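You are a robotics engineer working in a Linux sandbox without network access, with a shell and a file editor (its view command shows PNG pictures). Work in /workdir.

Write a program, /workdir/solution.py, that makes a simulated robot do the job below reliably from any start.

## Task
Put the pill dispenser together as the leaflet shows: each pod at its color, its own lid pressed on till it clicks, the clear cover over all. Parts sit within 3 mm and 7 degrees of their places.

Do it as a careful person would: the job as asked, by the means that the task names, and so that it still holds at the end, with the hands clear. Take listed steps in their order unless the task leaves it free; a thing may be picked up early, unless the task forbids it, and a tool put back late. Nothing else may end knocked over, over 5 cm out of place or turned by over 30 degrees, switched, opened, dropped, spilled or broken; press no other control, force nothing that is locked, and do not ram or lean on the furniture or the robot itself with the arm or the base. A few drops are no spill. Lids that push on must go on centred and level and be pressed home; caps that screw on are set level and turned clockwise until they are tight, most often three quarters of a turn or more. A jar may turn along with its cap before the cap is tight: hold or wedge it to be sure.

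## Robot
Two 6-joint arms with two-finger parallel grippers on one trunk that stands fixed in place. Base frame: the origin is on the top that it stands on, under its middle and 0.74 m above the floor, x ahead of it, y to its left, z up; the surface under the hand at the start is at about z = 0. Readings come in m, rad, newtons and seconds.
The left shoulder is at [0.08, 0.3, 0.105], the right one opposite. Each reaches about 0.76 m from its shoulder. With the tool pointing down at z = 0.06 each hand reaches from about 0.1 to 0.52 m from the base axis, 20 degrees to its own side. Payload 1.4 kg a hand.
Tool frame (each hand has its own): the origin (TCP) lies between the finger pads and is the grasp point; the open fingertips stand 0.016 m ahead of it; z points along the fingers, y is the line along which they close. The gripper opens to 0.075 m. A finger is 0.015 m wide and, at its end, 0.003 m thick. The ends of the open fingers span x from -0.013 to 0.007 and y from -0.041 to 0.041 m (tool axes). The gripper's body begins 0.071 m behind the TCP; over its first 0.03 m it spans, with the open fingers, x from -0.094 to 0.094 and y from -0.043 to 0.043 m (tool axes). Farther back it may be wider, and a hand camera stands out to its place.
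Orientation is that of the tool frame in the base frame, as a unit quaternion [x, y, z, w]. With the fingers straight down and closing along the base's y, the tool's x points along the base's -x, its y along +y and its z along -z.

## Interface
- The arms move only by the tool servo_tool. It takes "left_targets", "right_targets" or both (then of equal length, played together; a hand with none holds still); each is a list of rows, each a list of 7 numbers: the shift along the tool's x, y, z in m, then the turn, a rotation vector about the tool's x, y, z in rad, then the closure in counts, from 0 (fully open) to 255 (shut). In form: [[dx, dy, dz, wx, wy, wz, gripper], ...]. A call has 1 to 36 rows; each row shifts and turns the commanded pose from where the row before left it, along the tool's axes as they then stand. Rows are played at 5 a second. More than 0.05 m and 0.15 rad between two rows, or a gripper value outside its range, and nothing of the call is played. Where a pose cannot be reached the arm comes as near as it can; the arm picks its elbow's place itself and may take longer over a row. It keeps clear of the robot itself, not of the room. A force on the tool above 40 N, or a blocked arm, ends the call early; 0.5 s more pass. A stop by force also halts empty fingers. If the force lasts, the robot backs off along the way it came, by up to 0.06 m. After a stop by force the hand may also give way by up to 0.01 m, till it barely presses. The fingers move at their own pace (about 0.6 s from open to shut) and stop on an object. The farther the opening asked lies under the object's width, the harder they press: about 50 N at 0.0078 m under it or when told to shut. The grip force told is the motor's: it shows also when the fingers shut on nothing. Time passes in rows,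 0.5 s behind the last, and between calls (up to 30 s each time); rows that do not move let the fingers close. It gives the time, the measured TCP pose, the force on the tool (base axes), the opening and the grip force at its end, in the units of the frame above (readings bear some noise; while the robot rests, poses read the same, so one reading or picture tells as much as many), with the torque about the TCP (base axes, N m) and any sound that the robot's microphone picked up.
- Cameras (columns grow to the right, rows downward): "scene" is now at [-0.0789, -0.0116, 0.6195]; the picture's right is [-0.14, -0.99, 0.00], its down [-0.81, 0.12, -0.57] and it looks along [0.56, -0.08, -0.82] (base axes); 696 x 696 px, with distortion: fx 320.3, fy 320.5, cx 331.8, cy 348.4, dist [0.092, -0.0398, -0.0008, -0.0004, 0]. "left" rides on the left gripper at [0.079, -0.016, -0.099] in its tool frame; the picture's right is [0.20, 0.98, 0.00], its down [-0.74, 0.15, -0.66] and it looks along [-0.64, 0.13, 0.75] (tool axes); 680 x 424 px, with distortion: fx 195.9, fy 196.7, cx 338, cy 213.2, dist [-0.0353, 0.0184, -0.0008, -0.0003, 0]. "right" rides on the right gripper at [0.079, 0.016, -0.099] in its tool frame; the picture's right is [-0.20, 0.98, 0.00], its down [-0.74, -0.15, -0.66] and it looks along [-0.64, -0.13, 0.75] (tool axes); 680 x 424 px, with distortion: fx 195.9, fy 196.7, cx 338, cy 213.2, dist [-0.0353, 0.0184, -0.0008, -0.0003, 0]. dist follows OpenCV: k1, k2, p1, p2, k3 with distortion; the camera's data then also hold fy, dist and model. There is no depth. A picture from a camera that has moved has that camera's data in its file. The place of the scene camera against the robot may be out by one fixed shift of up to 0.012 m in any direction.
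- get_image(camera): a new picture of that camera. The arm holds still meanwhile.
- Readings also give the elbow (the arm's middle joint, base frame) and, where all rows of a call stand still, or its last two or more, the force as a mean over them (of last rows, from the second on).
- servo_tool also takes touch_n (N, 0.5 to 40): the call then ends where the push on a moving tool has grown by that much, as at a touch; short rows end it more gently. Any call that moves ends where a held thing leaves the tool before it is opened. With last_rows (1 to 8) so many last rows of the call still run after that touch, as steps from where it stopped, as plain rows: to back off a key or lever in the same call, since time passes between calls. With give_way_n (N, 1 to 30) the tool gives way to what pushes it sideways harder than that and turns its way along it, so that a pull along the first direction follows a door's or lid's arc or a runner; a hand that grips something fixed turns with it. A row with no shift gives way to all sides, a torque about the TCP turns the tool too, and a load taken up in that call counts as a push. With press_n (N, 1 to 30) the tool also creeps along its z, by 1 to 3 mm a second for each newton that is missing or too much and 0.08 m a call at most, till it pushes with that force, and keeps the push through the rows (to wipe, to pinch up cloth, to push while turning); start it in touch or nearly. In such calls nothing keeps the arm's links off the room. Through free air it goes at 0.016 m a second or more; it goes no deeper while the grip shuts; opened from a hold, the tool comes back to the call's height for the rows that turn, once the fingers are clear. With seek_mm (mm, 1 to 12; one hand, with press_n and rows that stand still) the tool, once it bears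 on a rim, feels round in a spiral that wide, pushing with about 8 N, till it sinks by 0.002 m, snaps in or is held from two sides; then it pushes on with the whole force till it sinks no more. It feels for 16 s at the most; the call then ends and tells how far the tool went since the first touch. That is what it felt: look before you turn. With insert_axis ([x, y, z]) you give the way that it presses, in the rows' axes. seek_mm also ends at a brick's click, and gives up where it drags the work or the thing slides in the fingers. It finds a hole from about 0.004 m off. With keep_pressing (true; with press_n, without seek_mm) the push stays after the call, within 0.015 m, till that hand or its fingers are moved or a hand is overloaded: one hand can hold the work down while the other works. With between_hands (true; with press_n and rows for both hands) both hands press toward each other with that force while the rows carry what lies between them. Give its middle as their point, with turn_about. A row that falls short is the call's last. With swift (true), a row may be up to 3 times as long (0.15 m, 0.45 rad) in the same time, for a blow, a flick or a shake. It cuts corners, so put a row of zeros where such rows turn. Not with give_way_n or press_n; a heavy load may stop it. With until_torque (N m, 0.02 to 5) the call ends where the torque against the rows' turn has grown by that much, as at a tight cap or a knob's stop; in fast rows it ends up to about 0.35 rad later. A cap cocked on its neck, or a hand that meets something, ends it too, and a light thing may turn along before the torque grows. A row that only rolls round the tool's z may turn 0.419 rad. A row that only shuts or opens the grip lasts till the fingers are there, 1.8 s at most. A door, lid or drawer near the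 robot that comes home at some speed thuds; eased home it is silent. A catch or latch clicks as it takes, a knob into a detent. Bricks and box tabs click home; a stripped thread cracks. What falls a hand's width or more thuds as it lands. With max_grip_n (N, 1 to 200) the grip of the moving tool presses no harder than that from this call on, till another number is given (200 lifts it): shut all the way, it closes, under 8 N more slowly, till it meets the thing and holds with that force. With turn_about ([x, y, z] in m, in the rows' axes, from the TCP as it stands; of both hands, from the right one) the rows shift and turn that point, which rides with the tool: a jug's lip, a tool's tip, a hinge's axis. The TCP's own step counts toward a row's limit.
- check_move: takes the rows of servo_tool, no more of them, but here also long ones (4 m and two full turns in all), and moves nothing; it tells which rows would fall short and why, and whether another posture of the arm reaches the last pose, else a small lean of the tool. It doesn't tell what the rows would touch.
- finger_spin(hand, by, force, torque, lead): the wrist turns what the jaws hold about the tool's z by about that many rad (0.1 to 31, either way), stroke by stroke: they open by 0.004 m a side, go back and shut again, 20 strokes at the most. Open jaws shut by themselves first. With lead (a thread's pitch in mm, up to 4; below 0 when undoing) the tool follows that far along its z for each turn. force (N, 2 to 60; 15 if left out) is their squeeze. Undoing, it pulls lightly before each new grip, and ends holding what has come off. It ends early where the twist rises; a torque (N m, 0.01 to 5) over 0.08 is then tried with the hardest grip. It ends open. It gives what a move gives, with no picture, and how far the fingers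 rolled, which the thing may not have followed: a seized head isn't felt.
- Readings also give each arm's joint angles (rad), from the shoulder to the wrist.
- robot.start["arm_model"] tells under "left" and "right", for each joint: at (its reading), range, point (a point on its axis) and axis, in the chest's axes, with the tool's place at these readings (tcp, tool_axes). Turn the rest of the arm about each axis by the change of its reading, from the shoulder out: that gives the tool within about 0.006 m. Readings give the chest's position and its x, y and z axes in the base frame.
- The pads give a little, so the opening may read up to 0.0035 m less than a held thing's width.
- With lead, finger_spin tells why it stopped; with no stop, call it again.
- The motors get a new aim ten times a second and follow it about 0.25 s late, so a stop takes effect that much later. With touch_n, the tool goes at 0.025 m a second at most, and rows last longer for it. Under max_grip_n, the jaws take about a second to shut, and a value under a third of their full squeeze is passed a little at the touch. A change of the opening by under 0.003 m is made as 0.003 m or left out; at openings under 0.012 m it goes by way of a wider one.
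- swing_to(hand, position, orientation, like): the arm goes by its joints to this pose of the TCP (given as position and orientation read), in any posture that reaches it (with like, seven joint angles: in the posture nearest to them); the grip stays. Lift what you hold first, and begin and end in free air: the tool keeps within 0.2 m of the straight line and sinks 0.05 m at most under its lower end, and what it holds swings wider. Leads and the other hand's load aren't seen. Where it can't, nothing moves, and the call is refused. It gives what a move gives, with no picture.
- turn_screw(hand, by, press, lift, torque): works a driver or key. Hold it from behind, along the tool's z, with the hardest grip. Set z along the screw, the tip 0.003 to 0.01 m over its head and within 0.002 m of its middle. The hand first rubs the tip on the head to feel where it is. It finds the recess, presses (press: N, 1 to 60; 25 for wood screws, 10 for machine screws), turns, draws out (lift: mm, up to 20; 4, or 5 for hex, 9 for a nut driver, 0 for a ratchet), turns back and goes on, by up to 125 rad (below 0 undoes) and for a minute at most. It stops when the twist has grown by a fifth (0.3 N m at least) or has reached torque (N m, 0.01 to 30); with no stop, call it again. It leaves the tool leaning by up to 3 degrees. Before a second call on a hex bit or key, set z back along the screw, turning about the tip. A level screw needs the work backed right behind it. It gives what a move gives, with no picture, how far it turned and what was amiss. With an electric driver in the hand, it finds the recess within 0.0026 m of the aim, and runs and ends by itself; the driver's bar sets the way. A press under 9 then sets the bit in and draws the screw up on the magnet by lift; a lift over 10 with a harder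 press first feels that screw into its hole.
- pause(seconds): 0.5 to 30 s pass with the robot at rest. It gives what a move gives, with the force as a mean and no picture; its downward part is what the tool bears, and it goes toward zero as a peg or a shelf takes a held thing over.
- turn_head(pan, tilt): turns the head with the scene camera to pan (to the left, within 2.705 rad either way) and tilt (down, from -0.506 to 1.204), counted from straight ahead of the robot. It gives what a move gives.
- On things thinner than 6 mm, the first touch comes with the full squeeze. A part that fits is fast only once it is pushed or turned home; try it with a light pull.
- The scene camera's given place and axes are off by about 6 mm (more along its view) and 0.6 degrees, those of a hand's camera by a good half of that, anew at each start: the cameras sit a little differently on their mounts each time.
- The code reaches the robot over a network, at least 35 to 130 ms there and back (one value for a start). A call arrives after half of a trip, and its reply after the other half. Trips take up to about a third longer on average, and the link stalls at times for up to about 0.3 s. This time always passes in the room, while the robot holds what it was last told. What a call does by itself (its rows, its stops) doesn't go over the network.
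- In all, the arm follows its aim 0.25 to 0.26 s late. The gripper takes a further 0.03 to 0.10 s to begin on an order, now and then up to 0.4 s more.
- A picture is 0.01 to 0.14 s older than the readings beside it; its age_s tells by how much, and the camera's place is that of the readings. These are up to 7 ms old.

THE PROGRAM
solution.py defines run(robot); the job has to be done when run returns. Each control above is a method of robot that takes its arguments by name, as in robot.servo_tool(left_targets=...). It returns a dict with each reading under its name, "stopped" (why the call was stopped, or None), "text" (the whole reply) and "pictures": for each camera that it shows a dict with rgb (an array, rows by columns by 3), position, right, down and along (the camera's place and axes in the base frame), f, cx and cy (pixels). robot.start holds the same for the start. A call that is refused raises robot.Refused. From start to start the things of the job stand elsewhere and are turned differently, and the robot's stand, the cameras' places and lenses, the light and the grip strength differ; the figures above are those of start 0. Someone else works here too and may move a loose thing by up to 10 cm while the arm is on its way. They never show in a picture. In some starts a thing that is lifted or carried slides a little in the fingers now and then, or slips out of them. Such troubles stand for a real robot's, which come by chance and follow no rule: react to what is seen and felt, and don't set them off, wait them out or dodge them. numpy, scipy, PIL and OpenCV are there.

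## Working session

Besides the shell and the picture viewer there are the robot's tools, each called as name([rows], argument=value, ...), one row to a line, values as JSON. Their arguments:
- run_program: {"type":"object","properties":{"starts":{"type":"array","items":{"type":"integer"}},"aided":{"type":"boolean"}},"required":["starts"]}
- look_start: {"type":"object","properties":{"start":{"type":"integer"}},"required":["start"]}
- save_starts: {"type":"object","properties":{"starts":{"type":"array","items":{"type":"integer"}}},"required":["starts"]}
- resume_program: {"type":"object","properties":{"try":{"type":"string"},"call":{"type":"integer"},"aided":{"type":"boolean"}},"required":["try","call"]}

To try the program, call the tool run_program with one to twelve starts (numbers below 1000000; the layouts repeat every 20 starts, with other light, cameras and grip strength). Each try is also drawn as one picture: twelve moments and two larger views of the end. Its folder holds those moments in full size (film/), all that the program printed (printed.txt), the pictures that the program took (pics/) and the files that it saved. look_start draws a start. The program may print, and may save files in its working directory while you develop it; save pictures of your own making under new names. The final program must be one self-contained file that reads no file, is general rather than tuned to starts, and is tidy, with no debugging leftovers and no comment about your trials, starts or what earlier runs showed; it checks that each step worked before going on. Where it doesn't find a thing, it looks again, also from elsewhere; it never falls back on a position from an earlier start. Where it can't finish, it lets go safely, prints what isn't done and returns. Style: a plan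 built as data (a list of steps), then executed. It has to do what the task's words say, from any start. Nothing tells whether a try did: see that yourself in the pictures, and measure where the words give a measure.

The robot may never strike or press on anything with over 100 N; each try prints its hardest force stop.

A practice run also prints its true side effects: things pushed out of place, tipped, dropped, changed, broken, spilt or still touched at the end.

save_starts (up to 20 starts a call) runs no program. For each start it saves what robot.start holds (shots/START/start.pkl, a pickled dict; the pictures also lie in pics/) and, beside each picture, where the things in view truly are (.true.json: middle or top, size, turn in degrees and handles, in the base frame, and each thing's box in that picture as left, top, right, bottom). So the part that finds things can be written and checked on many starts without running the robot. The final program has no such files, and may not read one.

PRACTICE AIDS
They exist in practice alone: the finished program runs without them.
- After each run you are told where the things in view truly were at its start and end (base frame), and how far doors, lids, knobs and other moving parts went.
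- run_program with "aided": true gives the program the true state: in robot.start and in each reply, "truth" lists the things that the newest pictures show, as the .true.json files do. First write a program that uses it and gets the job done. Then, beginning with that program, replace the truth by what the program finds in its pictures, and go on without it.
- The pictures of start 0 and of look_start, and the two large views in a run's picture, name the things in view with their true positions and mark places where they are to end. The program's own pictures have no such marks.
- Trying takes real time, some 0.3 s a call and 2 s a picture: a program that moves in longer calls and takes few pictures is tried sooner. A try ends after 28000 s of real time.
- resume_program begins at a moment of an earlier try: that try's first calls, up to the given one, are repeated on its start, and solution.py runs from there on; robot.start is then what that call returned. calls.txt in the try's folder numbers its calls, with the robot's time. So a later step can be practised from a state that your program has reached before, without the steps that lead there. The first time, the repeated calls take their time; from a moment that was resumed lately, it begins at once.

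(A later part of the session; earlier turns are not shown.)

View /workdir/v/all0.png

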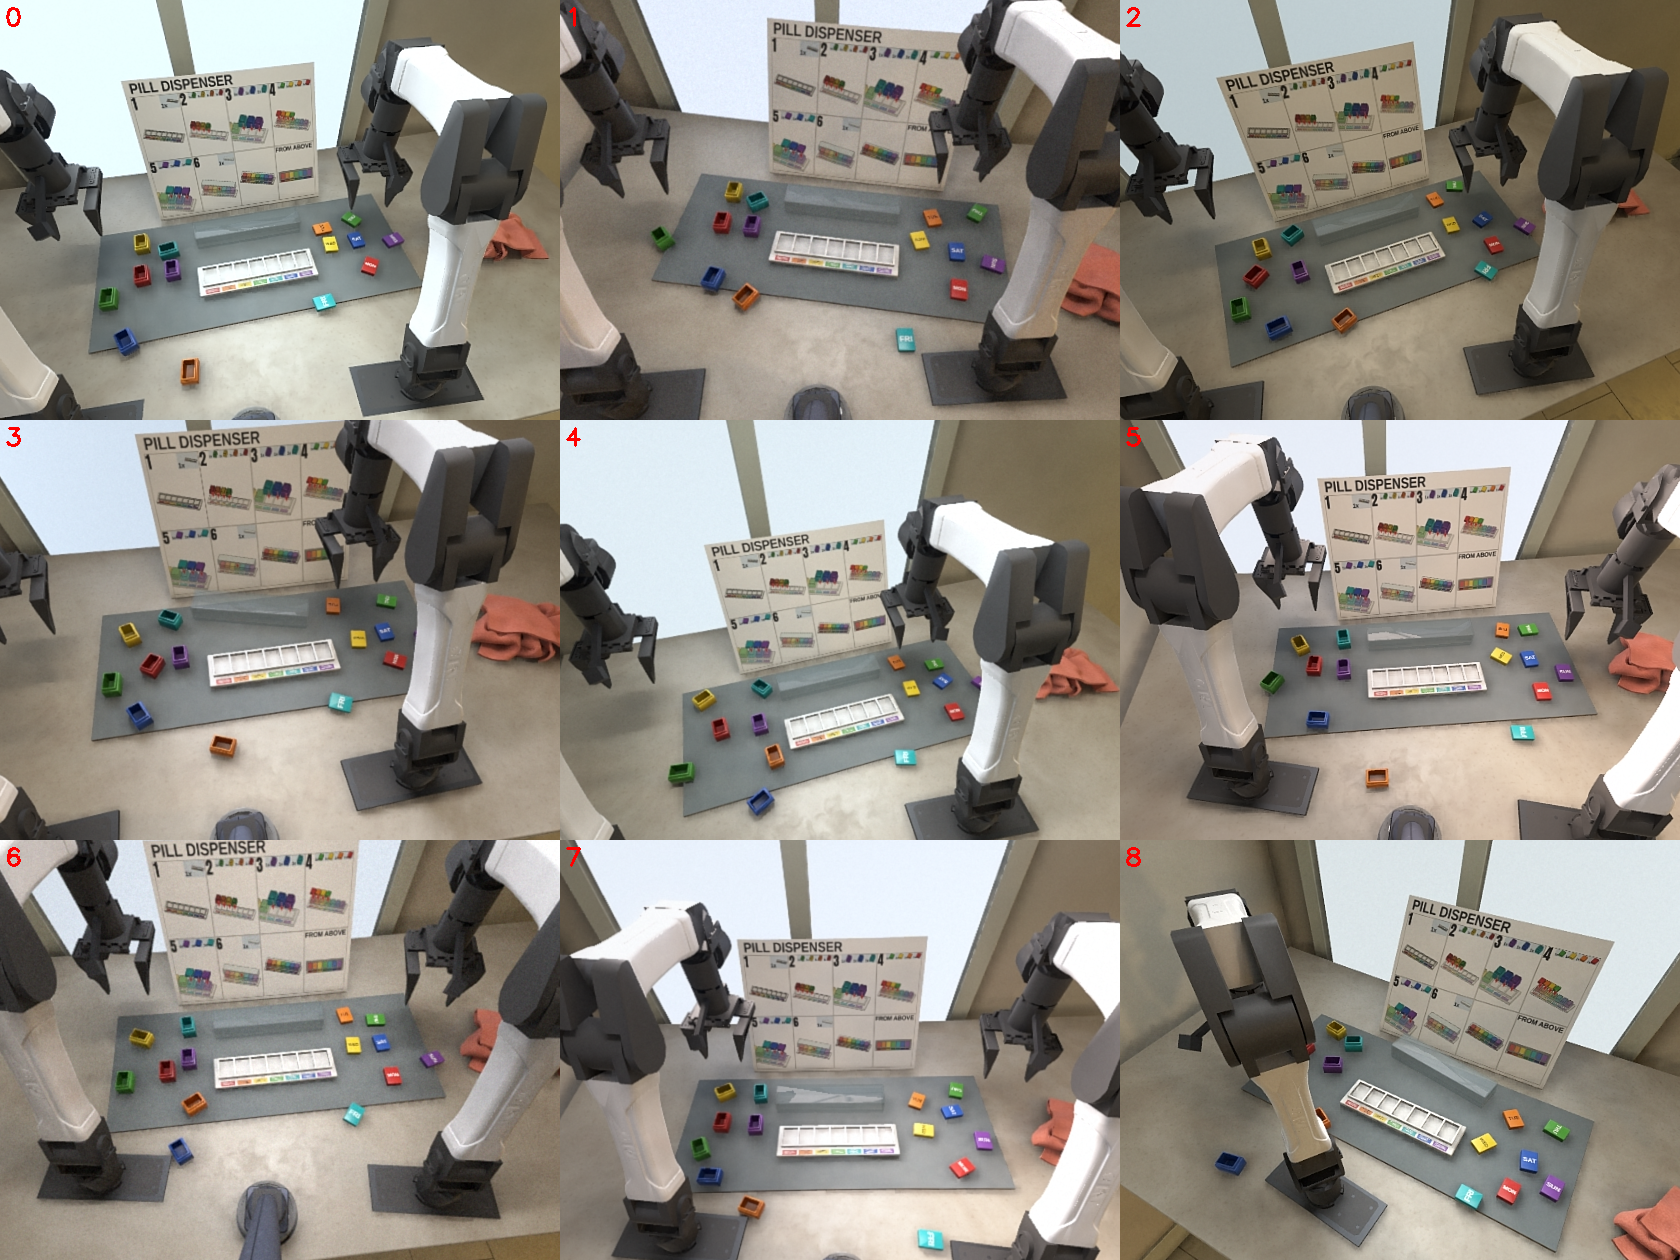

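View /workdir/v/all9.png

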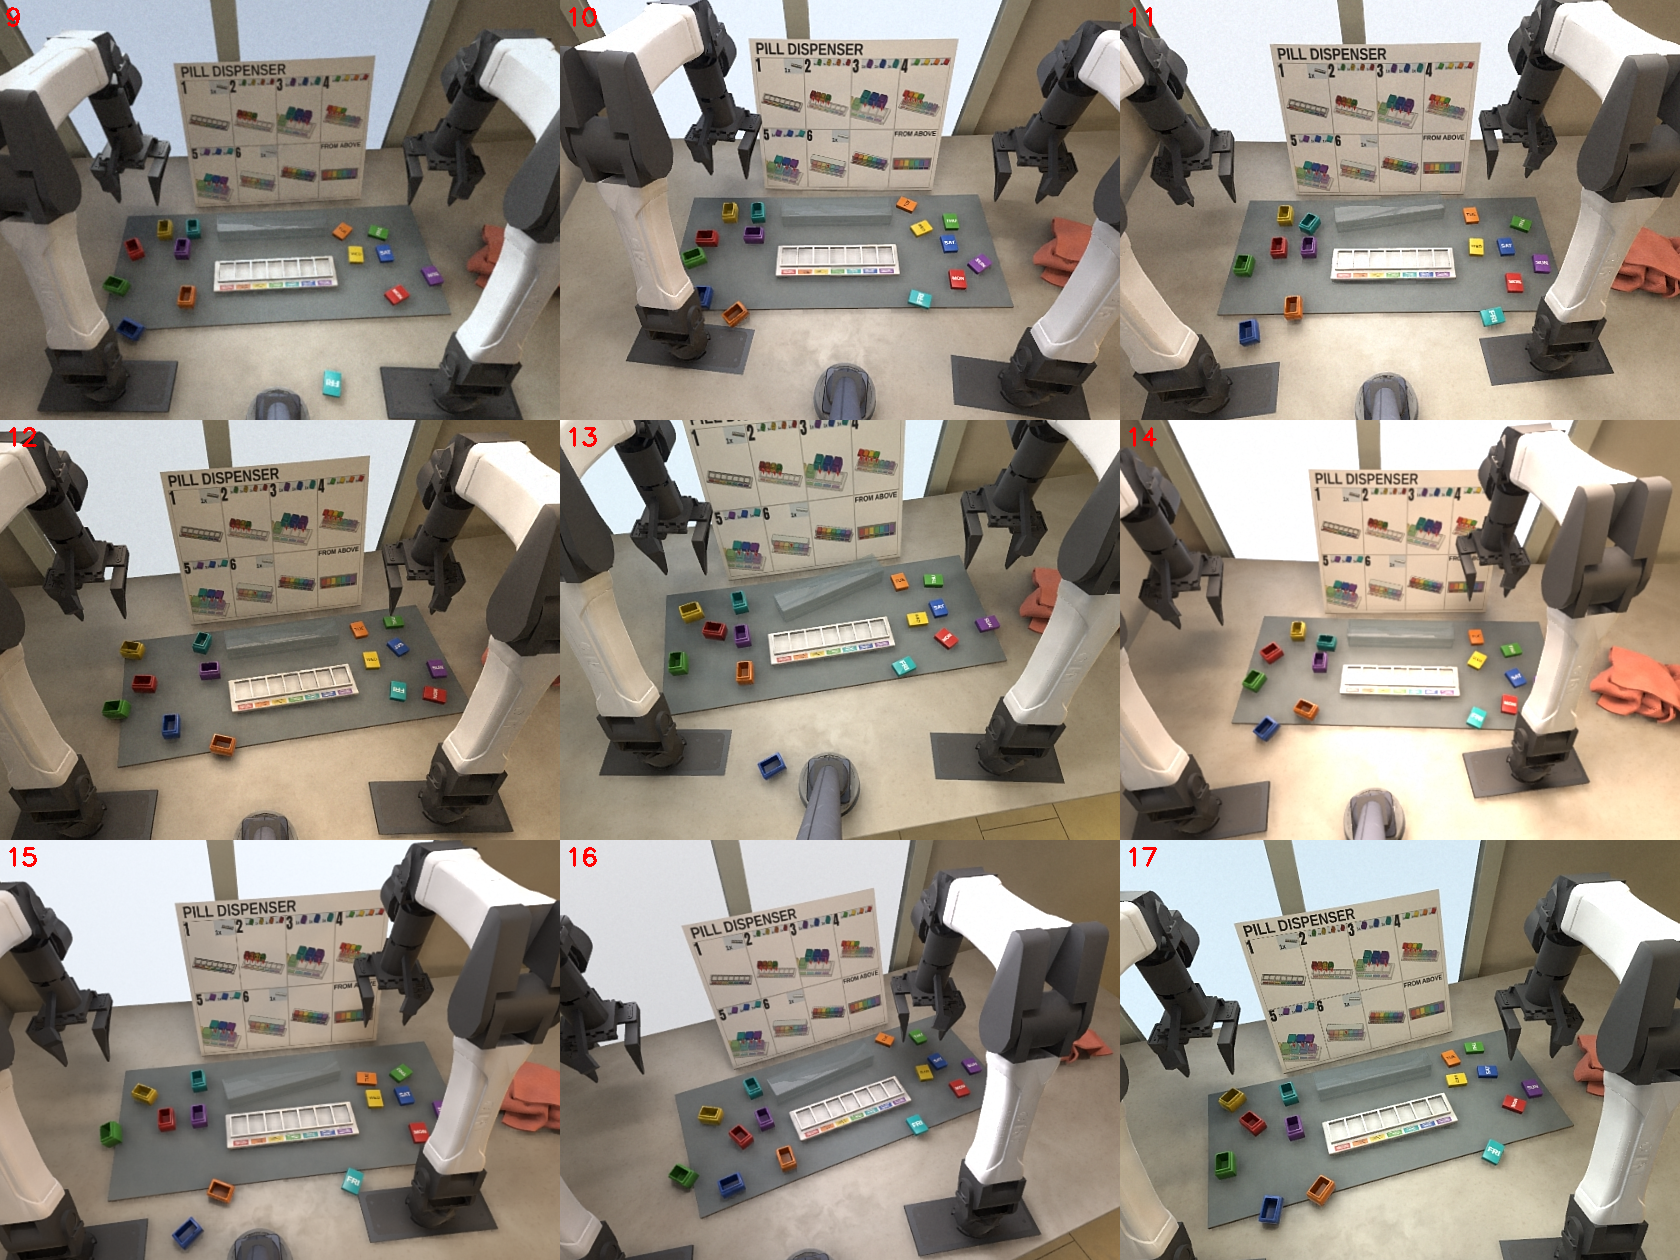

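```bash
cd /workdir; cat > survey.py <<'E'
import json,pickle,numpy as np,cv2
for s in range(20):
    d=pickle.load(open(f'shots/{s}/start.pkl','rb'))
    th={}
    for c in('scene','left','right'):
        for t in json.load(open(f'shots/{s}/pics/000_{c}.true.json'))['things']: th[t['name']]=t
    p=d['pictures']
    print('==',s,p['left']['f'],p['right']['f'],p['left']['cx'],p['left']['dist'],len(th))
    o=''
    for n,t in th.items():
        if 'size' not in t: print('   ',t); continue
        if 'pod' not in n or 'board' in n or 'holder' in n or t['tilt']>0 or t['centre'][0]<0.17 or t['centre'][0]>0.5 or abs(t['centre'][1])>0.42:
            o+=f" | {n} {t['centre']} {t['yaw']:.0f} t{t['tilt']}"
    print(o.replace('pill ','').replace('pod lid','lid'))
E
python3 survey.py
```

```text
== 0 195.9 195.9 338.0 [-0.0353  0.0184 -0.0008 -0.0003  0.    ] 16
 | orange pod [0.133, 0.107, 0.014] 87 t0 | dispenser cover [0.46, -0.034, 0.026] -86 t0 | pod holder [0.335, -0.043, 0.016] -86 t0
== 1 195.9 195.9 338.0 [-0.0353  0.0184 -0.0008 -0.0003  0.    ] 16
 | orange pod [0.229, 0.126, 0.011] -133 t9 | green pod [0.378, 0.304, 0.012] -56 t11 | dispenser cover [0.443, -0.076, 0.02] -102 t0 | teal lid [0.128, -0.165, -0.001] -93 t0 | pod board [0.36, -0.059, -0.003] -102 t0
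== 2 195.9 195.9 338.0 [-0.0353  0.0184 -0.0008 -0.0003  0.    ] 16
 | dispenser cover [0.441, -0.042, 0.019] -78 t0 | green lid [0.525, -0.284, 0.004] -12 t0 | pod holder [0.318, -0.069, 0.009] -78 t0
== 3 195.9 195.9 338.0 [-0.0353  0.0184 -0.0008 -0.0003  0.    ] 16
 | dispenser cover [0.47, -0.099, 0.018] -107 t0 | teal lid [0.21, -0.224, 0.003] -27 t15 | purple lid [0.318, -0.442, 0.003] 80 t0 | pod board [0.368, -0.12, -0.005] -93 t0
== 4 195.9 195.9 338.0 [-0.0353  0.0184 -0.0008 -0.0003  0.    ] 16
 | blue pod [0.156, 0.08, 0.008] -148 t9 | dispenser cover [0.429, -0.103, 0.017] -85 t0 | teal lid [0.191, -0.221, 0.0] -11 t11 | purple lid [0.343, -0.468, 0.002] 120 t13 | pod board [0.344, -0.111, -0.006] -85 t0
== 5 195.9 195.9 338.0 [-0.0353  0.0184 -0.0008 -0.0003  0.    ] 16
    {'name': 'coral towel', 'centre': [0.454, -0.518, 0.013], 'corners': [[0.383, -0.652, -0.002], [0.468, -0.649, -0.003], [0.547, -0.453, 0.008], [0.389, -0.417, -0.003]], 'top_z': 0.045, 'own_corners': [[0.389, -0.417, -0.003], [0.376, -0.531, -0.003], [0.383, -0.652, -0.002], [0.424, -0.429, 0.034]], 'lies_open': 0.29, 'box': [70, 134, 267, 243]}
 | orange pod [0.097, 0.073, 0.005] 11 t0 | dispenser cover [0.455, 0.032, 0.017] -77 t0 | orange lid [0.511, -0.172, 0.003] 85 t0 | green lid [0.522, -0.234, 0.003] -164 t0
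== 6 195.9 195.9 338.0 [-0.0353  0.0184 -0.0008 -0.0003  0.    ] 16
    {'name': 'coral towel', 'centre': [0.392, -0.531, 0.018], 'corners': [[0.313, -0.659, 0.003], [0.397, -0.662, 0.002], [0.489, -0.472, 0.013], [0.334, -0.426, 0.002]], 'top_z': 0.05, 'own_corners': [[0.334, -0.426, 0.002], [0.313, -0.538, 0.002], [0.313, -0.659, 0.003], [0.368, -0.439, 0.038]], 'lies_open': 0.29, 'box': [-11, 75, 248, 220]}
 | blue pod [0.108, 0.17, 0.01] 127 t0 | dispenser cover [0.431, 0.018, 0.022] -81 t0 | teal lid [0.204, -0.169, 0.005] -119 t8
== 7 195.9 195.9 338.0 [-0.0353  0.0184 -0.0008 -0.0003  0.    ] 16
    {'name': 'coral towel', 'centre': [0.344, -0.498, 0.015], 'corners': [[0.259, -0.622, 0.001], [0.343, -0.63, -0.001], [0.443, -0.444, 0.01], [0.29, -0.39, -0.001]], 'top_z': 0.047, 'own_corners': [[0.29, -0.39, -0.001], [0.265, -0.502, 0.0], [0.259, -0.622, 0.001], [0.324, -0.405, 0.036]], 'lies_open': 0.29, 'box': [-54, 9, 250, 203]}
 | orange pod [0.119, 0.185, 0.007] -14 t0 | dispenser cover [0.387, 0.063, 0.019] 96 t0 | teal lid [0.098, -0.153, -0.001] 179 t0
== 8 195.9 195.9 338.0 [-0.0353  0.0184 -0.0008 -0.0003  0.    ] 16
    {'name': 'coral towel', 'centre': [0.309, -0.262, 0.016], 'corners': [[0.218, -0.382, 0.002], [0.301, -0.393, 0.0], [0.412, -0.213, 0.011], [0.262, -0.151, 0.0]], 'top_z': 0.049, 'own_corners': [[0.262, -0.151, 0.0], [0.23, -0.261, 0.001], [0.218, -0.382, 0.002], [0.295, -0.169, 0.037]], 'lies_open': 0.29, 'box': [160, -74, 536, 142]}
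 | red pod [0.309, 0.571, 0.015] 88 t0 | orange pod [0.169, 0.405, 0.015] 157 t0 | yellow pod [0.403, 0.548, 0.015] 173 t0 | green pod [0.238, 0.592, 0.015] 68 t0 | teal pod [0.389, 0.483, 0.015] -146 t0 | blue pod [0.004, 0.481, 0.009] -164 t0 | purple pod [0.307, 0.481, 0.015] -148 t0 | dispenser cover [0.429, 0.262, 0.021] 84 t0
== 9 195.9 195.9 338.0 [-0.0353  0.0184 -0.0008 -0.0003  0.    ] 16
    {'name': 'coral towel', 'centre': [0.335, -0.523, 0.012], 'corners': [[0.246, -0.644, -0.002], [0.329, -0.655, -0.004], [0.437, -0.473, 0.007], [0.286, -0.413, -0.004]], 'top_z': 0.045, 'own_corners': [[0.286, -0.413, -0.004], [0.256, -0.524, -0.003], [0.246, -0.644, -0.002], [0.319, -0.43, 0.033]], 'lies_open': 0.29, 'box': [-310, -105, 217, 194]}
 | blue pod [0.158, 0.287, 0.01] 153 t16 | dispenser cover [0.419, 0.021, 0.016] -85 t0 | teal lid [0.068, -0.097, -0.004] 82 t0
== 10 195.9 195.9 338.0 [-0.0353  0.0184 -0.0008 -0.0003  0.    ] 16
    {'name': 'coral towel', 'centre': [0.346, -0.484, 0.021], 'corners': [[0.263, -0.61, 0.007], [0.347, -0.616, 0.005], [0.444, -0.428, 0.016], [0.29, -0.378, 0.005]], 'top_z': 0.053, 'own_corners': [[0.29, -0.378, 0.005], [0.267, -0.49, 0.006], [0.263, -0.61, 0.007], [0.324, -0.392, 0.042]], 'lies_open': 0.29, 'box': [-224, -100, 248, 196]}
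 | orange pod [0.122, 0.23, 0.017] 50 t10 | blue pod [0.149, 0.305, 0.019] -85 t0 | dispenser cover [0.398, 0.064, 0.025] -82 t0
== 11 195.9 195.9 338.0 [-0.0353  0.0184 -0.0008 -0.0003  0.    ] 16
 | blue pod [0.161, 0.246, 0.013] -81 t0 | dispenser cover [0.416, -0.05, 0.025] 93 t0 | teal lid [0.139, -0.223, 0.008] -174 t11 | pod board [0.321, -0.047, 0.002] -96 t0
== 12 195.9 195.9 338.0 [-0.0353  0.0184 -0.0008 -0.0003  0.    ] 16
 | green pod [0.26, 0.288, 0.013] -4 t15 | dispenser cover [0.426, -0.048, 0.02] -82 t0 | pod board [0.341, -0.059, -0.003] -82 t0
== 13 195.9 195.9 338.0 [-0.0353  0.0184 -0.0008 -0.0003  0.    ] 16
    {'name': 'coral towel', 'centre': [0.399, -0.523, 0.021], 'corners': [[0.323, -0.654, 0.007], [0.407, -0.655, 0.005], [0.494, -0.462, 0.016], [0.338, -0.42, 0.005]], 'top_z': 0.053, 'own_corners': [[0.338, -0.42, 0.005], [0.32, -0.533, 0.006], [0.323, -0.654, 0.007], [0.373, -0.432, 0.042]], 'lies_open': 0.29, 'box': [-92, 60, 238, 229]}
 | blue pod [0.031, 0.103, 0.013] -150 t0 | dispenser cover [0.432, 0.008, 0.025] 119 t0
== 14 195.9 195.9 338.0 [-0.0353  0.0184 -0.0008 -0.0003  0.    ] 16
 | blue pod [0.206, 0.197, 0.009] -134 t9 | dispenser cover [0.409, -0.111, 0.017] -100 t0 | dispenser leaflet [0.591, -0.15, 0.124] -98 t0
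== 15 195.9 195.9 338.0 [-0.0353  0.0184 -0.0008 -0.0003  0.    ] 16
 | orange pod [0.129, 0.058, 0.014] 153 t11 | green pod [0.272, 0.268, 0.015] 102 t18 | blue pod [0.065, 0.117, 0.01] -141 t0 | dispenser cover [0.357, -0.084, 0.022] -79 t0 | teal lid [0.121, -0.184, 0.005] -121 t7 | dispenser leaflet [0.559, -0.118, 0.129] -90 t0
== 16 195.9 195.9 338.0 [-0.0353  0.0184 -0.0008 -0.0003  0.    ] 16
 | green pod [0.227, 0.21, 0.012] -38 t11 | dispenser cover [0.43, -0.089, 0.02] -71 t0 | orange lid [0.519, -0.265, 0.005] -39 t0 | green lid [0.513, -0.351, 0.005] -75 t0 | purple lid [0.397, -0.445, 0.005] -82 t0 | pod holder [0.33, -0.137, 0.01] -77 t0
== 17 195.9 195.9 338.0 [-0.0353  0.0184 -0.0008 -0.0003  0.    ] 16
    {'name': 'coral towel', 'centre': [0.46, -0.547, 0.019], 'corners': [[0.389, -0.68, 0.005], [0.473, -0.678, 0.003], [0.553, -0.482, 0.014], [0.396, -0.446, 0.003]], 'top_z': 0.051, 'own_corners': [[0.396, -0.446, 0.003], [0.382, -0.559, 0.004], [0.389, -0.68, 0.005], [0.431, -0.457, 0.04]], 'lies_open': 0.29, 'box': [41, 156, 248, 261]}
 | blue pod [0.175, 0.187, 0.016] -98 t13 | dispenser cover [0.464, 0.003, 0.023] -77 t0 | orange lid [0.51, -0.176, 0.009] -72 t0 | green lid [0.541, -0.236, 0.009] 180 t0 | teal lid [0.261, -0.216, 0.007] -121 t9
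== 18 195.9 195.9 338.0 [-0.0353  0.0184 -0.0008 -0.0003  0.    ] 16
 | dispenser cover [0.453, -0.024, 0.016] -84 t0 | pod board [0.353, -0.044, -0.007] -86 t0
== 19 195.9 195.9 338.0 [-0.0353  0.0184 -0.0008 -0.0003  0.    ] 16
 | orange pod [0.168, 0.104, 0.013] 32 t0 | blue pod [0.167, 0.266, 0.013] 156 t0 | dispenser cover [0.403, 0.017, 0.019] -82 t0 | teal lid [0.178, -0.192, 0.002] -150 t9 | dispenser leaflet [0.574, 0.121, 0.126] -80 t0
```

```bash
cd /workdir; cat > xlib.py <<'E'
import numpy as np, pickle, time
from scipy.spatial.transform import Rotation as Rot
LOG=[]
def down(yaw=0.,pitch=0.):
    return Rot.from_euler('z',yaw).as_matrix()@Rot.from_euler('y',-pitch).as_matrix()@np.diag([-1.,1,-1])
class A:
    def __init__(s,robot,side):
        s.r=robot; s.side=side; s.take(robot.start); s.cp,s.cR=s.p.copy(),s.R.copy(); s.g=0
    def take(s,o):
        s.o=o; s.p=np.array(o[s.side+'_position']); s.R=Rot.from_quat(o[s.side+'_orientation']).as_matrix()
    def rows(s,p,R,v=0.04,w=0.14):
        rv=Rot.from_matrix(s.cR.T@R).as_rotvec(); d=np.array(p)-s.cp
        n=max(1,int(np.ceil(max(np.linalg.norm(d)/v,np.linalg.norm(rv)/w))))
        out=[];Rc=s.cR
        for i in range(n):
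            out.append([*(Rc.T@d/n),*(rv/n),s.g]); Rc=Rc@Rot.from_rotvec(rv/n).as_matrix()
        return [[float(x) for x in r] for r in out]
    def go(s,p,R=None,v=0.04,hold=0,**k):
        R=s.cR if R is None else R
        rows=s.rows(p,R,v)+[[0,0,0,0,0,0,s.g]]*hold
        o=s.r.servo_tool(**{s.side+'_targets':rows},**k); s.take(o); s.cp=np.array(p,float); s.cR=R
        s.say(); return o
    def say(s):
        o=s.o
        print(s.side,'t',o['t'],'cmd',s.cp.round(4),'err mm',((s.p-s.cp)*1e3).round(1),'deg',np.degrees(Rot.from_matrix(s.R@s.cR.T).as_rotvec()).round(1),'F',o[s.side+'_ft_force'],'open',o[s.side+'_opening'],o[s.side+'_grip_force'],o['stopped'],list(o['pictures']))
    def pic(s,tag='',cam=None):
        o=s.r.get_image(camera=cam or s.side); o['tag']=tag; o['cmd']=(s.cp,s.cR); o['last']={k:v for k,v in s.o.items() if k!='pictures'}; LOG.append(o); return o
def save(): pickle.dump(LOG,open('log.pkl','wb'))
E
cat xlib.py > solution.py; cat >> solution.py <<'E'
def run(robot):
    L=A(robot,'left'); R=A(robot,'right')
    for i in range(3): o=L.go(L.cp)
    print(o['text'])
    L.go([0.40,0.1,0.15],down(-0.3))
    L.go([0.50,-0.03,0.19],down(0,0.6))
    o=L.pic('leaflet'); print(o['text'], o.keys())
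    L.go([0.52,-0.10,0.13],down(0,0.6)); L.pic()
    L.go([0.335,-0.043,0.12],down(0)); L.pic()
    L.go([0.335,-0.043,0.07],down(0)); L.pic()
    L.go([0.44,-0.035,0.12],down(0)); L.pic()
    L.go([0.46,-0.035,0.09],down(0)); L.pic()
    L.go([0.362,0.144,0.10],down(0)); 
    L.go([0.362,0.144,0.07],down(0)); L.pic()
    L.go([0.42,0.144,0.07],down(0)); L.pic()
    R.go([0.388,-0.225,0.06],down(0)); R.pic()
    R.go([0.43,-0.26,0.055],down(0)); R.pic()
    R.go([0.43,-0.26,0.055],down(0,0.6)); R.pic()
    o=robot.check_move(left_targets=L.rows([0.33,-0.3,0.03],down(0),v=1,w=3)); print(o)
    o=robot.check_move(left_targets=L.rows([0.03,0.1,0.03],down(0),v=1,w=3)); print(o)
    save()
E
```

```text
(no output)
```

run_program(starts=[0], aided=true)

```text
start 0: the program ran to its end; ended at 20 s after 29 calls; force stops 0; side effects: none; picture: runs/003_start0/film.png
truly, at the start (base frame, m): red pill pod middle [0.357, 0.209, 0.02], turned -82.0 degrees; orange pill pod middle [0.133, 0.107, 0.014], turned 87.0 degrees; yellow pill pod middle [0.447, 0.215, 0.02], turned -83.0 degrees; green pill pod middle [0.308, 0.271, 0.02], turned -88.0 degrees; teal pill pod middle [0.419, 0.154, 0.02], turned -167.0 degrees; blue pill pod middle [0.208, 0.225, 0.02], turned -63.0 degrees; purple pill pod middle [0.362, 0.144, 0.02], turned -84.0 degrees; dispenser cover middle [0.46, -0.034, 0.026], turned -86.0 degrees; red pod lid middle [0.314, -0.298, 0.011], turned -122.0 degrees; orange pod lid middle [0.44, -0.217, 0.011], turned 7.0 degrees; yellow pod lid middle [0.388, -0.225, 0.011], turned -92.0 degrees; green pod lid middle [0.46, -0.297, 0.011], turned -51.0 degrees; teal pod lid middle [0.237, -0.173, 0.011], turned 8.0 degrees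; blue pod lid middle [0.393, -0.29, 0.011], turned -83.0 degrees; purple pod lid middle [0.38, -0.376, 0.011], turned 15.0 degrees; pill pod holder middle [0.335, -0.043, 0.016], turned -86.0 degrees
truly, at the end (base frame, m): red pill pod middle [0.357, 0.209, 0.02], turned -82.0 degrees; orange pill pod middle [0.133, 0.107, 0.014], turned 87.0 degrees; yellow pill pod middle [0.447, 0.215, 0.02], turned -83.0 degrees; green pill pod middle [0.308, 0.271, 0.02], turned -88.0 degrees; teal pill pod middle [0.419, 0.154, 0.02], turned -167.0 degrees; blue pill pod middle [0.208, 0.225, 0.02], turned -63.0 degrees; purple pill pod middle [0.362, 0.144, 0.02], turned -84.0 degrees; dispenser cover middle [0.46, -0.034, 0.026], turned -86.0 degrees; red pod lid middle [0.314, -0.298, 0.011], turned -122.0 degrees; orange pod lid middle [0.44, -0.217, 0.011], turned 7.0 degrees; yellow pod lid middle [0.388, -0.225, 0.011], turned -92.0 degrees; green pod lid middle [0.46, -0.297, 0.011], turned -51.0 degrees; teal pod lid middle [0.237, -0.173, 0.011], turned 8.0 degrees; blue pod lid middle [0.393, -0.29, 0.011], turned -83.0 degrees; purple pod lid middle [0.38, -0.376, 0.011], turned 15.0 degrees; pill pod board middle [0.375, -0.04, 0.003], turned -86.0 degrees
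 short by 0.17 m and 0.0 rad; no clear posture reaches the last pose from here; it does with the tool turned by [0.157, 0.209, 0.0] rad about the base axes)", 'truth': [{'name': 'red pill pod', 'centre': [0.357, 0.209, 0.02], 'size': [0.03, 0.042, 0.028], 'yaw': -82.0, 'tilt': 0, 'foot_top_z': [0.006, 0.034]}, {'name': 'orange pill pod', 'centre': [0.133, 0.107, 0.014], 'size': [0.03, 0.042, 0.028], 'yaw': 87.0, 'tilt': 0, 'foot_top_z': [0.0, 0.028]}, {'name': 'yellow pill pod', 'centre': [0.447, 0.215, 0.02], 'size': [0.03, 0.042, 0.028], 'yaw': -83.0, 'tilt': 0, 'foot_top_z': [0.006, 0.034]}, {'name': 'green pill pod', 'centre': [0.308, 0.271, 0.02], 'size': [0.03, 0.042, 0.028], 'yaw': -88.0, 'tilt': 0, 'foot_top_z': [0.006, 0.034]}, {'name': 'teal pill pod', 'centre': [0.419, 0.154, 0.02], 'size': [0.03, 0.042, 0.028], 'yaw': -167.0, 'tilt': 0, 'foot_top_z': [0.006, 0.034]}, {'name': 'blue pill pod', 'centre': [0.208, 0.225, 0.02], 'size': [0.03, 0.042, 0.028], 'yaw': -63.0, 'tilt': 0, 'foot_top_z': [0.006, 0.034]}, {'name': 'purple pill pod', 'centre': [0.362, 0.144, 0.02], 'size': [0.03, 0.042, 0.028], 'yaw': -84.0, 'tilt': 0, 'foot_top_z': [0.006, 0.034]}, {'name': 'dispenser cover', 'centre': [0.46, -0.034, 0.026], 'size': [0.254, 0.056, 0.04], 'yaw': -86.0, 'tilt': 0, 'foot_top_z': [0.006, 0.046]}, {'name': 'red pod lid', 'centre': [0.314, -0.298, 0.011], 'size': [0.03, 0.042, 0.011], 'yaw': -122.0, 'tilt': 0, 'foot_top_z': [0.006, 0.017]}, {'name': 'orange pod lid', 'centre': [0.44, -0.217, 0.011], 'size': [0.03, 0.042, 0.011], 'yaw': 7.0, 'tilt': 0, 'foot_top_z': [0.006, 0.017]}, {'name': 'yellow pod lid', 'centre': [0.388, -0.225, 0.011], 'size': [0.03, 0.042, 0.011], 'yaw': -92.0, 'tilt': 0, 'foot_top_z': [0.006, 0.017]}, {'name': 'green pod lid', 'centre':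 [0.46, -0.297, 0.011], 'size': [0.03, 0.042, 0.011], 'yaw': -51.0, 'tilt': 0, 'foot_top_z': [0.006, 0.017]}, {'name': 'teal pod lid', 'centre': [0.237, -0.173, 0.011], 'size': [0.03, 0.042, 0.011], 'yaw': 8.0, 'tilt': 0, 'foot_top_z': [0.006, 0.017]}, {'name': 'blue pod lid', 'centre': [0.393, -0.29, 0.011], 'size': [0.03, 0.042, 0.011], 'yaw': -83.0, 'tilt': 0, 'foot_top_z': [0.006, 0.017]}, {'name': 'purple pod lid', 'centre': [0.38, -0.376, 0.011], 'size': [0.03, 0.042, 0.011], 'yaw': 15.0, 'tilt': 0, 'foot_top_z': [0.006, 0.017]}, {'name': 'pill pod board', 'centre': [0.375, -0.04, 0.003], 'size': [0.7, 0.3, 0.006], 'yaw': -86.0, 'tilt': 0, 'foot_top_z': [0.0, 0.006]}], 'pictures': {}}
```

```bash
cd /workdir/runs/003_start0; ls . pics; cut -c1-330 printed.txt | head -80; head -8 calls.txt
```

```text
.:
calls.txt
film
film.png
log.pkl
pics
printed.txt
solution.py

pics:
000_left.json
000_left.png
000_right.json
000_right.png
000_scene.json
000_scene.png
007_left.json
007_left.png
009_left.json
009_left.png
011_left.json
011_left.png
013_left.json
013_left.png
016_left.json
016_left.png
018_left.json
018_left.png
021_left.json
021_left.png
023_left.json
023_left.png
026_right.json
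026_right.png
028_right.json
028_right.png
030_right.json
030_right.png
left t 0.8 cmd [0.3993 0.296  0.1317] err mm [ 0.  -0.3  0. ] deg [0. 0. 0.] F [0.0, -0.7, 0.3] open 0.075 0.2 None []
left t 1.6 cmd [0.3993 0.296  0.1317] err mm [ 0.  -0.3  0. ] deg [0. 0. 0.] F [-0.1, 0.0, -0.2] open 0.075 0.1 None []
left t 2.4 cmd [0.3993 0.296  0.1317] err mm [ 0.  -0.3  0. ] deg [0. 0. 0.] F [-0.5, 0.8, 0.4] open 0.075 0.0 None []
t: 2.4
left_position: [0.3993, 0.2957, 0.1317]
left_orientation: [-0.005, 1.0, -0.005, 0.003]
left_ft_force: [-0.5, 0.8, 0.4]
left_mean force: [-0.48, 0.04, -0.2]
left_ft_torque: [0.01, -0.05, 0.01]
left_opening: 0.075
left_grip_force: 0.0
left_joint angles: [0.005, 0.433, 0.0, 1.267, 1.433, 1.56, 0.014]
left_elbow: [0.1909, 0.299, 0.3449]
right_position: [0.3995, -0.2966, 0.1309]
right_orientation: [0.005, 1.0, 0.004, 0.004]
right_ft_force: [0.3, 0.1, -0.2]
right_mean force: [-0.14, 0.25, -0.47]
right_ft_torque: [0.04, 0.02, 0.0]
right_opening: 0.075
right_grip_force: 0.0
right_joint angles: [0.003, 0.431, 0.0, 1.272, 1.429, 1.564, 0.014]
right_elbow: [0.1898, -0.299, 0.345]
left joints allow a turn about the tool's z of: [2.094, -2.094]
chest position: [-0.0, 0.0, 0.1051]
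chest axes: [[1.0, 0.0, 0.0], [0.0, 1.0, 0.0], [0.0, 0.0, 1.0]]
head pan, tilt: [-0.143, 0.967]
left t 3.8 cmd [0.4  0.1  0.15] err mm [-1.4 76.6 -5.4] deg [-0.9 -0.7  6.4] F [-5.9, 2.1, -3.0] open 0.075 0.0 None []
left t 5.4 cmd [ 0.5  -0.03  0.19] err mm [10.  90.1 -4.3] deg [-0.9  0.7  5.4] F [-4.0, 2.6, -1.8] open 0.075 0.0 None []
taken dict_keys(['stopped', 'text', 'taken', 'truth', 'pictures', 'tag', 'cmd', 'last'])
left t 6.5 cmd [ 0.52 -0.1   0.13] err mm [  5.2 136.2  34.5] deg [-1.2 -0.7  6.1] F [-1.6, 0.9, 2.0] open 0.075 0.0 None []
left t 8.4 cmd [ 0.335 -0.043  0.12 ] err mm [ -2.4 114.9  30.9] deg [ 0.1 -1.1  6.8] F [-0.2, -0.7, -1.0] open 0.075 0.0 None []
left t 9.5 cmd [ 0.335 -0.043  0.07 ] err mm [ -6.4 117.9  33.3] deg [1.  0.6 6.8] F [4.1, -2.7, 0.1] open 0.075 0.1 None []
left t 10.7 cmd [ 0.44  -0.035  0.12 ] err mm [-46.6 117.4   9.7] deg [-0.6 -1.5  7.6] F [-4.3, 3.2, -1.6] open 0.075 0.0 None []
left t 11.6 cmd [ 0.46  -0.035  0.09 ] err mm [-53.4 120.5  12.5] deg [ 0.1 -0.2  7.8] F [0.2, 0.3, 1.6] open 0.075 0.0 None []
left t 13.5 cmd [0.362 0.144 0.1  ] err mm [-71.8 106.6   7.8] deg [ 0.1 -0.1  8.4] F [2.4, -0.6, 0.6] open 0.075 0.0 None []
left t 14.3 cmd [0.362 0.144 0.07 ] err mm [-74.6 107.8  11.5] deg [0.1 0.3 7.7] F [0.1, -0.3, 1.1] open 0.075 0.1 None []
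left t 15.4 cmd [0.42  0.144 0.07 ] err mm [-71.5 113.9   9.8] deg [-0.3 -1.4  7.9] F [-2.1, -0.6, -1.7] open 0.075 0.1 None []
right t 16.7 cmd [ 0.388 -0.225  0.06 ] err mm [-4.5 -0.6  3. ] deg [0.3 0.8 1.1] F [-0.3, 0.3, 1.5] open 0.075 0.1 None []
right t 17.8 cmd [ 0.43  -0.26   0.055] err mm [ 3.   1.8 -1.6] deg [ 0.5 -1.1 -1. ] F [-4.8, -0.4, -0.9] open 0.075 0.0 None []
right t 19.6 cmd [ 0.43  -0.26   0.055] err mm [-5.4  1.1 -4.2] deg [0.6 1.6 0.1] F [3.8, -0.7, 0.5] open 0.075 0.0 None []
{'stopped': None, 'text': 'left hand would fall short: row 1 (row 1: joint 4 at its end (1 is at the shoulder); short by 0.091 m and 0.0 rad; no clear posture reaches the last pose from here; it does with the tool turned by [-0.524, -0.07, 0.0] rad about the base axes)', 'left hand would fall short': 'row 1 (row 1: joint 4 at it
{'stopped': None, 'text': "left hand would fall short: row 1 (row 1: the arm would meet the robot's body; short by 0.17 m and 0.0 rad; no clear posture reaches the last pose from here; it does with the tool turned by [0.157, 0.209, 0.0] rad about the base axes)", 'left hand would fall short': "row 1 (row 1: the arm would meet th
1 0.8 s servo_tool
2 1.6 s servo_tool
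3 2.4 s servo_tool
4 3.8 s servo_tool
5 5.4 s servo_tool
6 5.5 s get_image
7 6.5 s servo_tool
8 6.6 s get_image
```

```bash
cd /workdir/runs/003_start0; python3 -c "
import pickle
L=pickle.load(open('log.pkl','rb'))
print(L[0]['last']['text'])
for l in L: print([k for k in l['last'] if k not in L[-1]['last']], l['last']['left_joint angles'],l['last']['left_position'], l['pictures'].keys(), [p['position'] for p in l['pictures'].values()])
"; cat calls.txt
```

```text
t: 5.4
left_position: [0.51, 0.0601, 0.1857]
left_orientation: [-0.047, 0.956, 0.006, 0.289]
left_ft_force: [-4.0, 2.6, -1.8]
left_ft_torque: [0.02, 0.12, -0.04]
left_opening: 0.075
left_grip_force: 0.0
left_joint angles: [0.552, 0.796, 0.0, 0.501, 1.351, 1.901, 0.565]
left_elbow: [0.2381, 0.1912, 0.2898]
right_position: [0.3995, -0.2966, 0.1309]
right_orientation: [0.005, 1.0, 0.004, 0.004]
right_ft_force: [0.0, 1.1, -0.2]
right_ft_torque: [0.01, 0.0, -0.03]
right_opening: 0.075
right_grip_force: 0.0
right_joint angles: [0.003, 0.431, 0.0, 1.272, 1.429, 1.564, 0.014]
right_elbow: [0.1898, -0.299, 0.345]
left joints allow a turn about the tool's z of: [0.175, -1.396]
chest position: [-0.0, 0.0, 0.1051]
chest axes: [[1.0, 0.0, 0.0], [0.0, 1.0, 0.0], [0.0, 0.0, 1.0]]
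head pan, tilt: [-0.143, 0.967]
["left joints allow a turn about the tool's z of"] [0.552, 0.796, 0.0, 0.501, 1.351, 1.901, 0.565] [0.51, 0.0601, 0.1857] dict_keys(['left']) [array([0.3936, 0.0332, 0.224 ])]
['left hand out of reach, approached as far as the arm can', "left joints allow a turn about the tool's z of"] [0.581, 0.97, 0.0, 0.267, 1.398, 1.93, 0.602] [0.5252, 0.0362, 0.1645] dict_keys(['left']) [array([0.4065, 0.0085, 0.2002])]
["left joints allow a turn about the tool's z of"] [0.62, 0.457, 0.0, 1.154, 1.517, 1.583, 0.737] [0.3326, 0.0719, 0.1509] dict_keys(['left']) [array([0.2545, 0.047 , 0.2486])]
["left joints allow a turn about the tool's z of"] [0.618, 0.449, 0.0, 1.363, 1.351, 1.58, 0.737] [0.3286, 0.0749, 0.1033] dict_keys(['left']) [array([0.2543, 0.0476, 0.2008])]
['left hand out of reach, approached as far as the arm can', "left joints allow a turn about the tool's z of"] [0.515, 0.649, 0.0, 0.941, 1.524, 1.576, 0.648] [0.3934, 0.0824, 0.1297] dict_keys(['left']) [array([0.3141, 0.0575, 0.2262])]
["left joints allow a turn about the tool's z of"] [0.492, 0.71, 0.0, 0.951, 1.477, 1.574, 0.628] [0.4066, 0.0855, 0.1025] dict_keys(['left']) [array([0.3311, 0.0591, 0.1996])]
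["left joints allow a turn about the tool's z of"] [0.155, 0.031, 0.0, 1.97, 1.148, 1.571, 0.29] [0.2874, 0.2518, 0.0815] dict_keys(['left']) [array([0.2131, 0.2255, 0.1788])]
["left joints allow a turn about the tool's z of"] [0.108, 0.229, 0.0, 1.747, 1.143, 1.571, 0.246] [0.3485, 0.2579, 0.0798] dict_keys(['left']) [array([0.271 , 0.2322, 0.1766])]
[] [0.108, 0.23, 0.0, 1.744, 1.15, 1.571, 0.241] [0.3479, 0.2584, 0.0798] dict_keys(['right']) [array([ 0.3062, -0.2084,  0.1614])]
[] [0.108, 0.23, 0.0, 1.744, 1.15, 1.571, 0.241] [0.3479, 0.2583, 0.0798] dict_keys(['right']) [array([ 0.3513, -0.2404,  0.1512])]
[] [0.108, 0.23, 0.0, 1.744, 1.15, 1.571, 0.241] [0.3479, 0.2583, 0.0798] dict_keys(['right']) [array([ 0.3053, -0.2415,  0.0908])]
1 0.8 s servo_tool
2 1.6 s servo_tool
3 2.4 s servo_tool
4 3.8 s servo_tool
5 5.4 s servo_tool
6 5.5 s get_image
7 6.5 s servo_tool
8 6.6 s get_image
9 8.4 s servo_tool
10 8.5 s get_image
11 9.5 s servo_tool
12 9.6 s get_image
13 10.7 s servo_tool
14 10.8 s get_image
15 11.6 s servo_tool
16 11.7 s get_image
17 13.5 s servo_tool
18 14.3 s servo_tool
19 14.4 s get_image
20 15.4 s servo_tool
21 15.5 s get_image
22 16.7 s servo_tool
23 16.8 s get_image
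24 17.8 s servo_tool
25 17.9 s get_image
26 19.6 s servo_tool
27 19.7 s get_image
28 19.8 s check_move
29 19.9 s check_move
```

View /workdir/runs/003_start0/film.png

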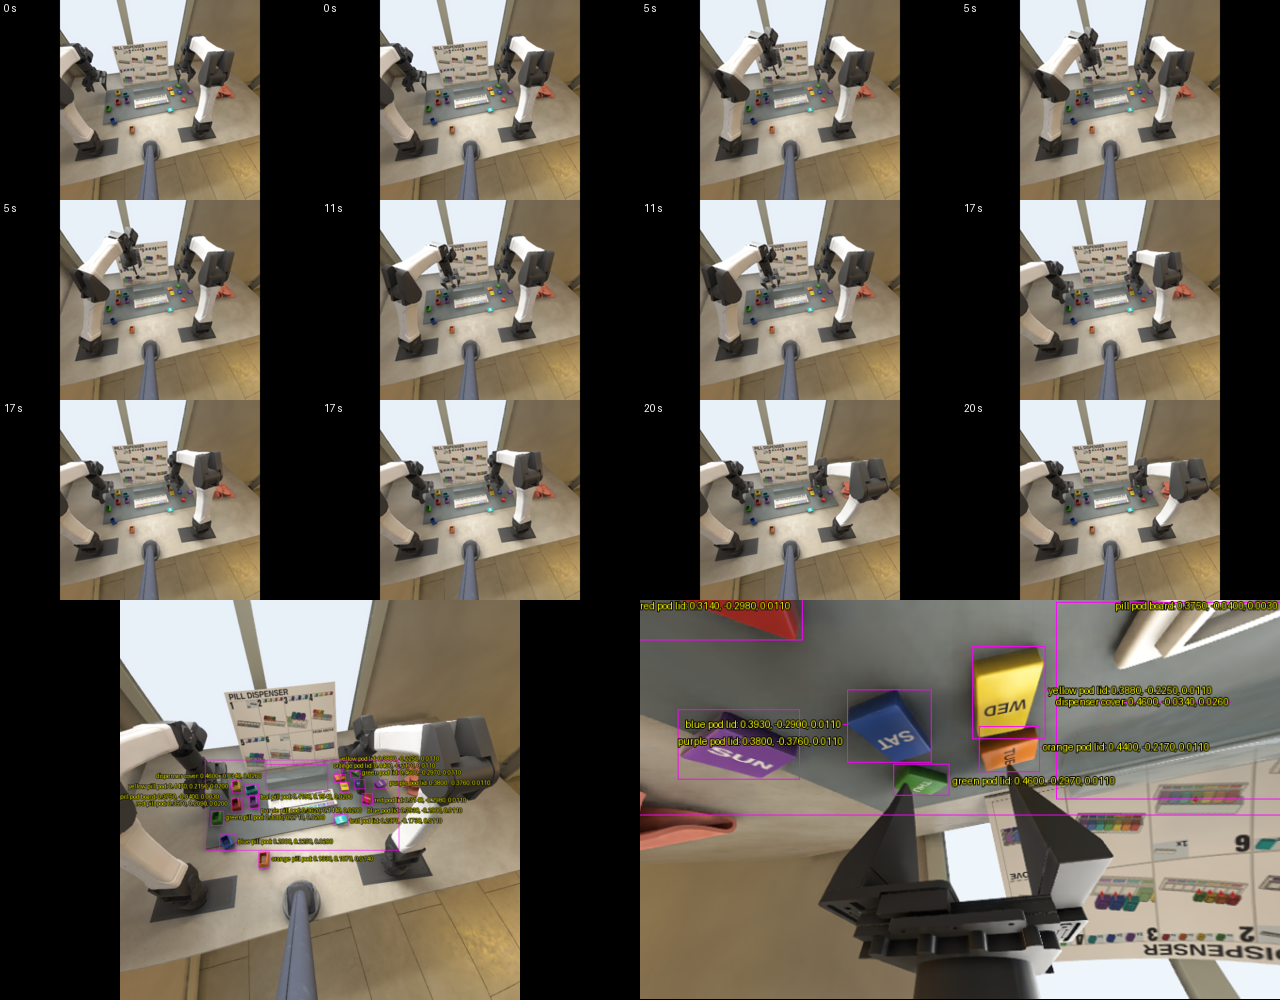

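```bash
cd /workdir; cat > kin.py <<'E'
import numpy as np
from scipy.spatial.transform import Rotation as Rot
def rot(v): return Rot.from_rotvec(v).as_matrix()
def rotvec(R): return Rot.from_matrix(R).as_rotvec()
def pose(R=np.eye(3),p=(0,0,0)):
    T=np.eye(4); T[:3,:3]=R; T[:3,3]=p; return T
def down(yaw=0.,pitch=0.): return rot([0,0,yaw])@rot([0,-pitch,0])@np.diag([-1.,1,-1])
USED=[0,1,3,4,5,6]
class Kin:
    def __init__(s,m,chest):
        s.at=np.array(m['at'])[USED]; s.range=np.array(m['range'])[USED]
        s.pt=np.array(m['point'])[USED]+chest; s.ax=np.array(m['axis'])[USED]; s.ax/=np.linalg.norm(s.ax,axis=1)[:,None]
        s.T0=pose(Rot.from_matrix(np.array(m['tool_axes']).T).as_matrix(),np.array(m['tcp'])+chest)
    def fk(s,q,jac=False):
        T=np.eye(4); A=[];P=[]
        Rs=rot(s.ax*(q-s.at)[:,None])
        for a,p,R in zip(s.ax,s.pt,Rs):
            A.append(T[:3,:3]@a); P.append(T[:3,:3]@p+T[:3,3])
            T=T@pose(R,p-R@p)
        T=T@s.T0
        if not jac: return T
        A=np.array(A); return T,np.hstack([np.cross(A,T[:3,3]-P),A]).T
    def ik(s,T,q=None):
        q=(s.at if q is None else q).copy()
        for i in range(40):
            F,J=s.fk(q,True); e=np.r_[T[:3,3]-F[:3,3],rotvec(T[:3,:3]@F[:3,:3].T)]
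            if np.abs(e).max()<1e-5: return q
            d=np.linalg.solve(J.T@J+1e-6*np.eye(6),J.T@e); q=np.clip(q+d*min(1,0.4/np.abs(d).max()),s.range[:,0],s.range[:,1])
        return None
E
python3 - <<'E'
import pickle,numpy as np
from kin import *
d=pickle.load(open('shots/0/start.pkl','rb'))
K={s:Kin(d['arm_model'][s],np.array(d['chest position'])) for s in('left','right')}
for l in pickle.load(open('runs/003_start0/log.pkl','rb')):
    s=list(l['pictures'])[0]; o=l['last']; p=l['pictures'][s]
    T=K[s].fk(np.array(o[s+'_joint angles'])[USED]); M=pose(Rot.from_quat(o[s+'_orientation']).as_matrix(),o[s+'_position'])
    C=pose(np.array([p['right'],p['down'],p['along']]).T,p['position'])
    print(s,((T[:3,3]-M[:3,3])*1e3).round(1),np.degrees(rotvec(T[:3,:3]@M[:3,:3].T)).round(2),(np.linalg.inv(M)@C)[:3,2:].T.round(4).tolist())
k=K['left']
for pitch in (0,0.1,0.2,0.35,0.5):
  print('pitch',pitch,end=': ')
  for z in (0.01,0.03,0.06,0.09,0.12,0.15,0.2):
    ok=[r for r in np.arange(0.04,0.7,0.01) if k.ik(pose(down(0,pitch),[0.06+r,0.3,z])) is not None]
    print(z,'%.2f-%.2f'%(min(ok),max(ok)) if ok else None,end=' | ')
  print()
E
```

```text
left [-0.1  0.1  0.2] [ 0.18  0.03 -0.02] [[-0.6478, 0.1446, 0.748], [0.0776, -0.0165, -0.0972]]
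left [0.2 0.4 0.8] [-0.02 -0.02  0.09] [[-0.6415, 0.1369, 0.7548], [0.0788, -0.0157, -0.0984]]
left [-0.1 -0.1  0.2] [-0.07  0.09 -0.06] [[-0.6412, 0.1308, 0.7561], [0.0785, -0.0154, -0.0993]]
left [-0.2  0.1 -0.4] [0.14 0.05 0.05] [[-0.6481, 0.1301, 0.7504], [0.0779, -0.0165, -0.0971]]
left [-0.3 -0.3 -0.2] [-0.05 -0.01  0.06] [[-0.6419, 0.1344, 0.7549], [0.0794, -0.0154, -0.0984]]
left [0.  0.1 0.1] [-0.07 -0.06 -0.  ] [[-0.6479, 0.1299, 0.7505], [0.078, -0.0157, -0.0974]]
left [-0.1  0.1 -0.1] [-0.02  0.06  0.06] [[-0.6484, 0.1319, 0.7497], [0.0777, -0.0159, -0.0969]]
left [ 0.2  0.1 -0.2] [0.12 0.1  0.  ] [[-0.6417, 0.1323, 0.7554], [0.078, -0.0155, -0.0985]]
right [ 0.1 -0.3 -0.1] [ 0.02 -0.   -0.07] [[-0.6483, -0.1354, 0.7492], [0.0783, 0.0193, -0.0972]]
right [0.2 0.3 0.3] [ 0.06 -0.04  0.06] [[-0.6407, -0.1305, 0.7567], [0.08, 0.0171, -0.0993]]
right [0.2 0.2 0.6] [ 0.03  0.05 -0.07] [[-0.6496, -0.1341, 0.7483], [0.0787, 0.0179, -0.0981]]
pitch 0: 0.01 0.04-0.46 | 0.03 0.04-0.46 | 0.06 0.04-0.44 | 0.09 0.04-0.42 | 0.12 0.06-0.39 | 0.15 0.11-0.34 | 0.2 None | 
pitch 0.1: 0.01 0.04-0.49 | 0.03 0.04-0.48 | 0.06 0.04-0.47 | 0.09 0.04-0.45 | 0.12 0.06-0.43 | 0.15 0.09-0.39 | 0.2 0.22-0.26 | 
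pitch 0.2: 0.01 0.04-0.51 | 0.03 0.04-0.51 | 0.06 0.04-0.50 | 0.09 0.04-0.48 | 0.12 0.05-0.46 | 0.15 0.08-0.44 | 0.2 0.15-0.36 | 
pitch 0.35: 0.01 0.04-0.55 | 0.03 0.04-0.55 | 0.06 0.04-0.53 | 0.09 0.04-0.52 | 0.12 0.05-0.50 | 0.15 0.07-0.49 | 0.2 0.11-0.44 | 
pitch 0.5: 0.01 0.06-0.59 | 0.03 0.04-0.58 | 0.06 0.04-0.57 | 0.09 0.04-0.56 | 0.12 0.04-0.55 | 0.15 0.06-0.53 | 0.2 0.09-0.49 | 
```

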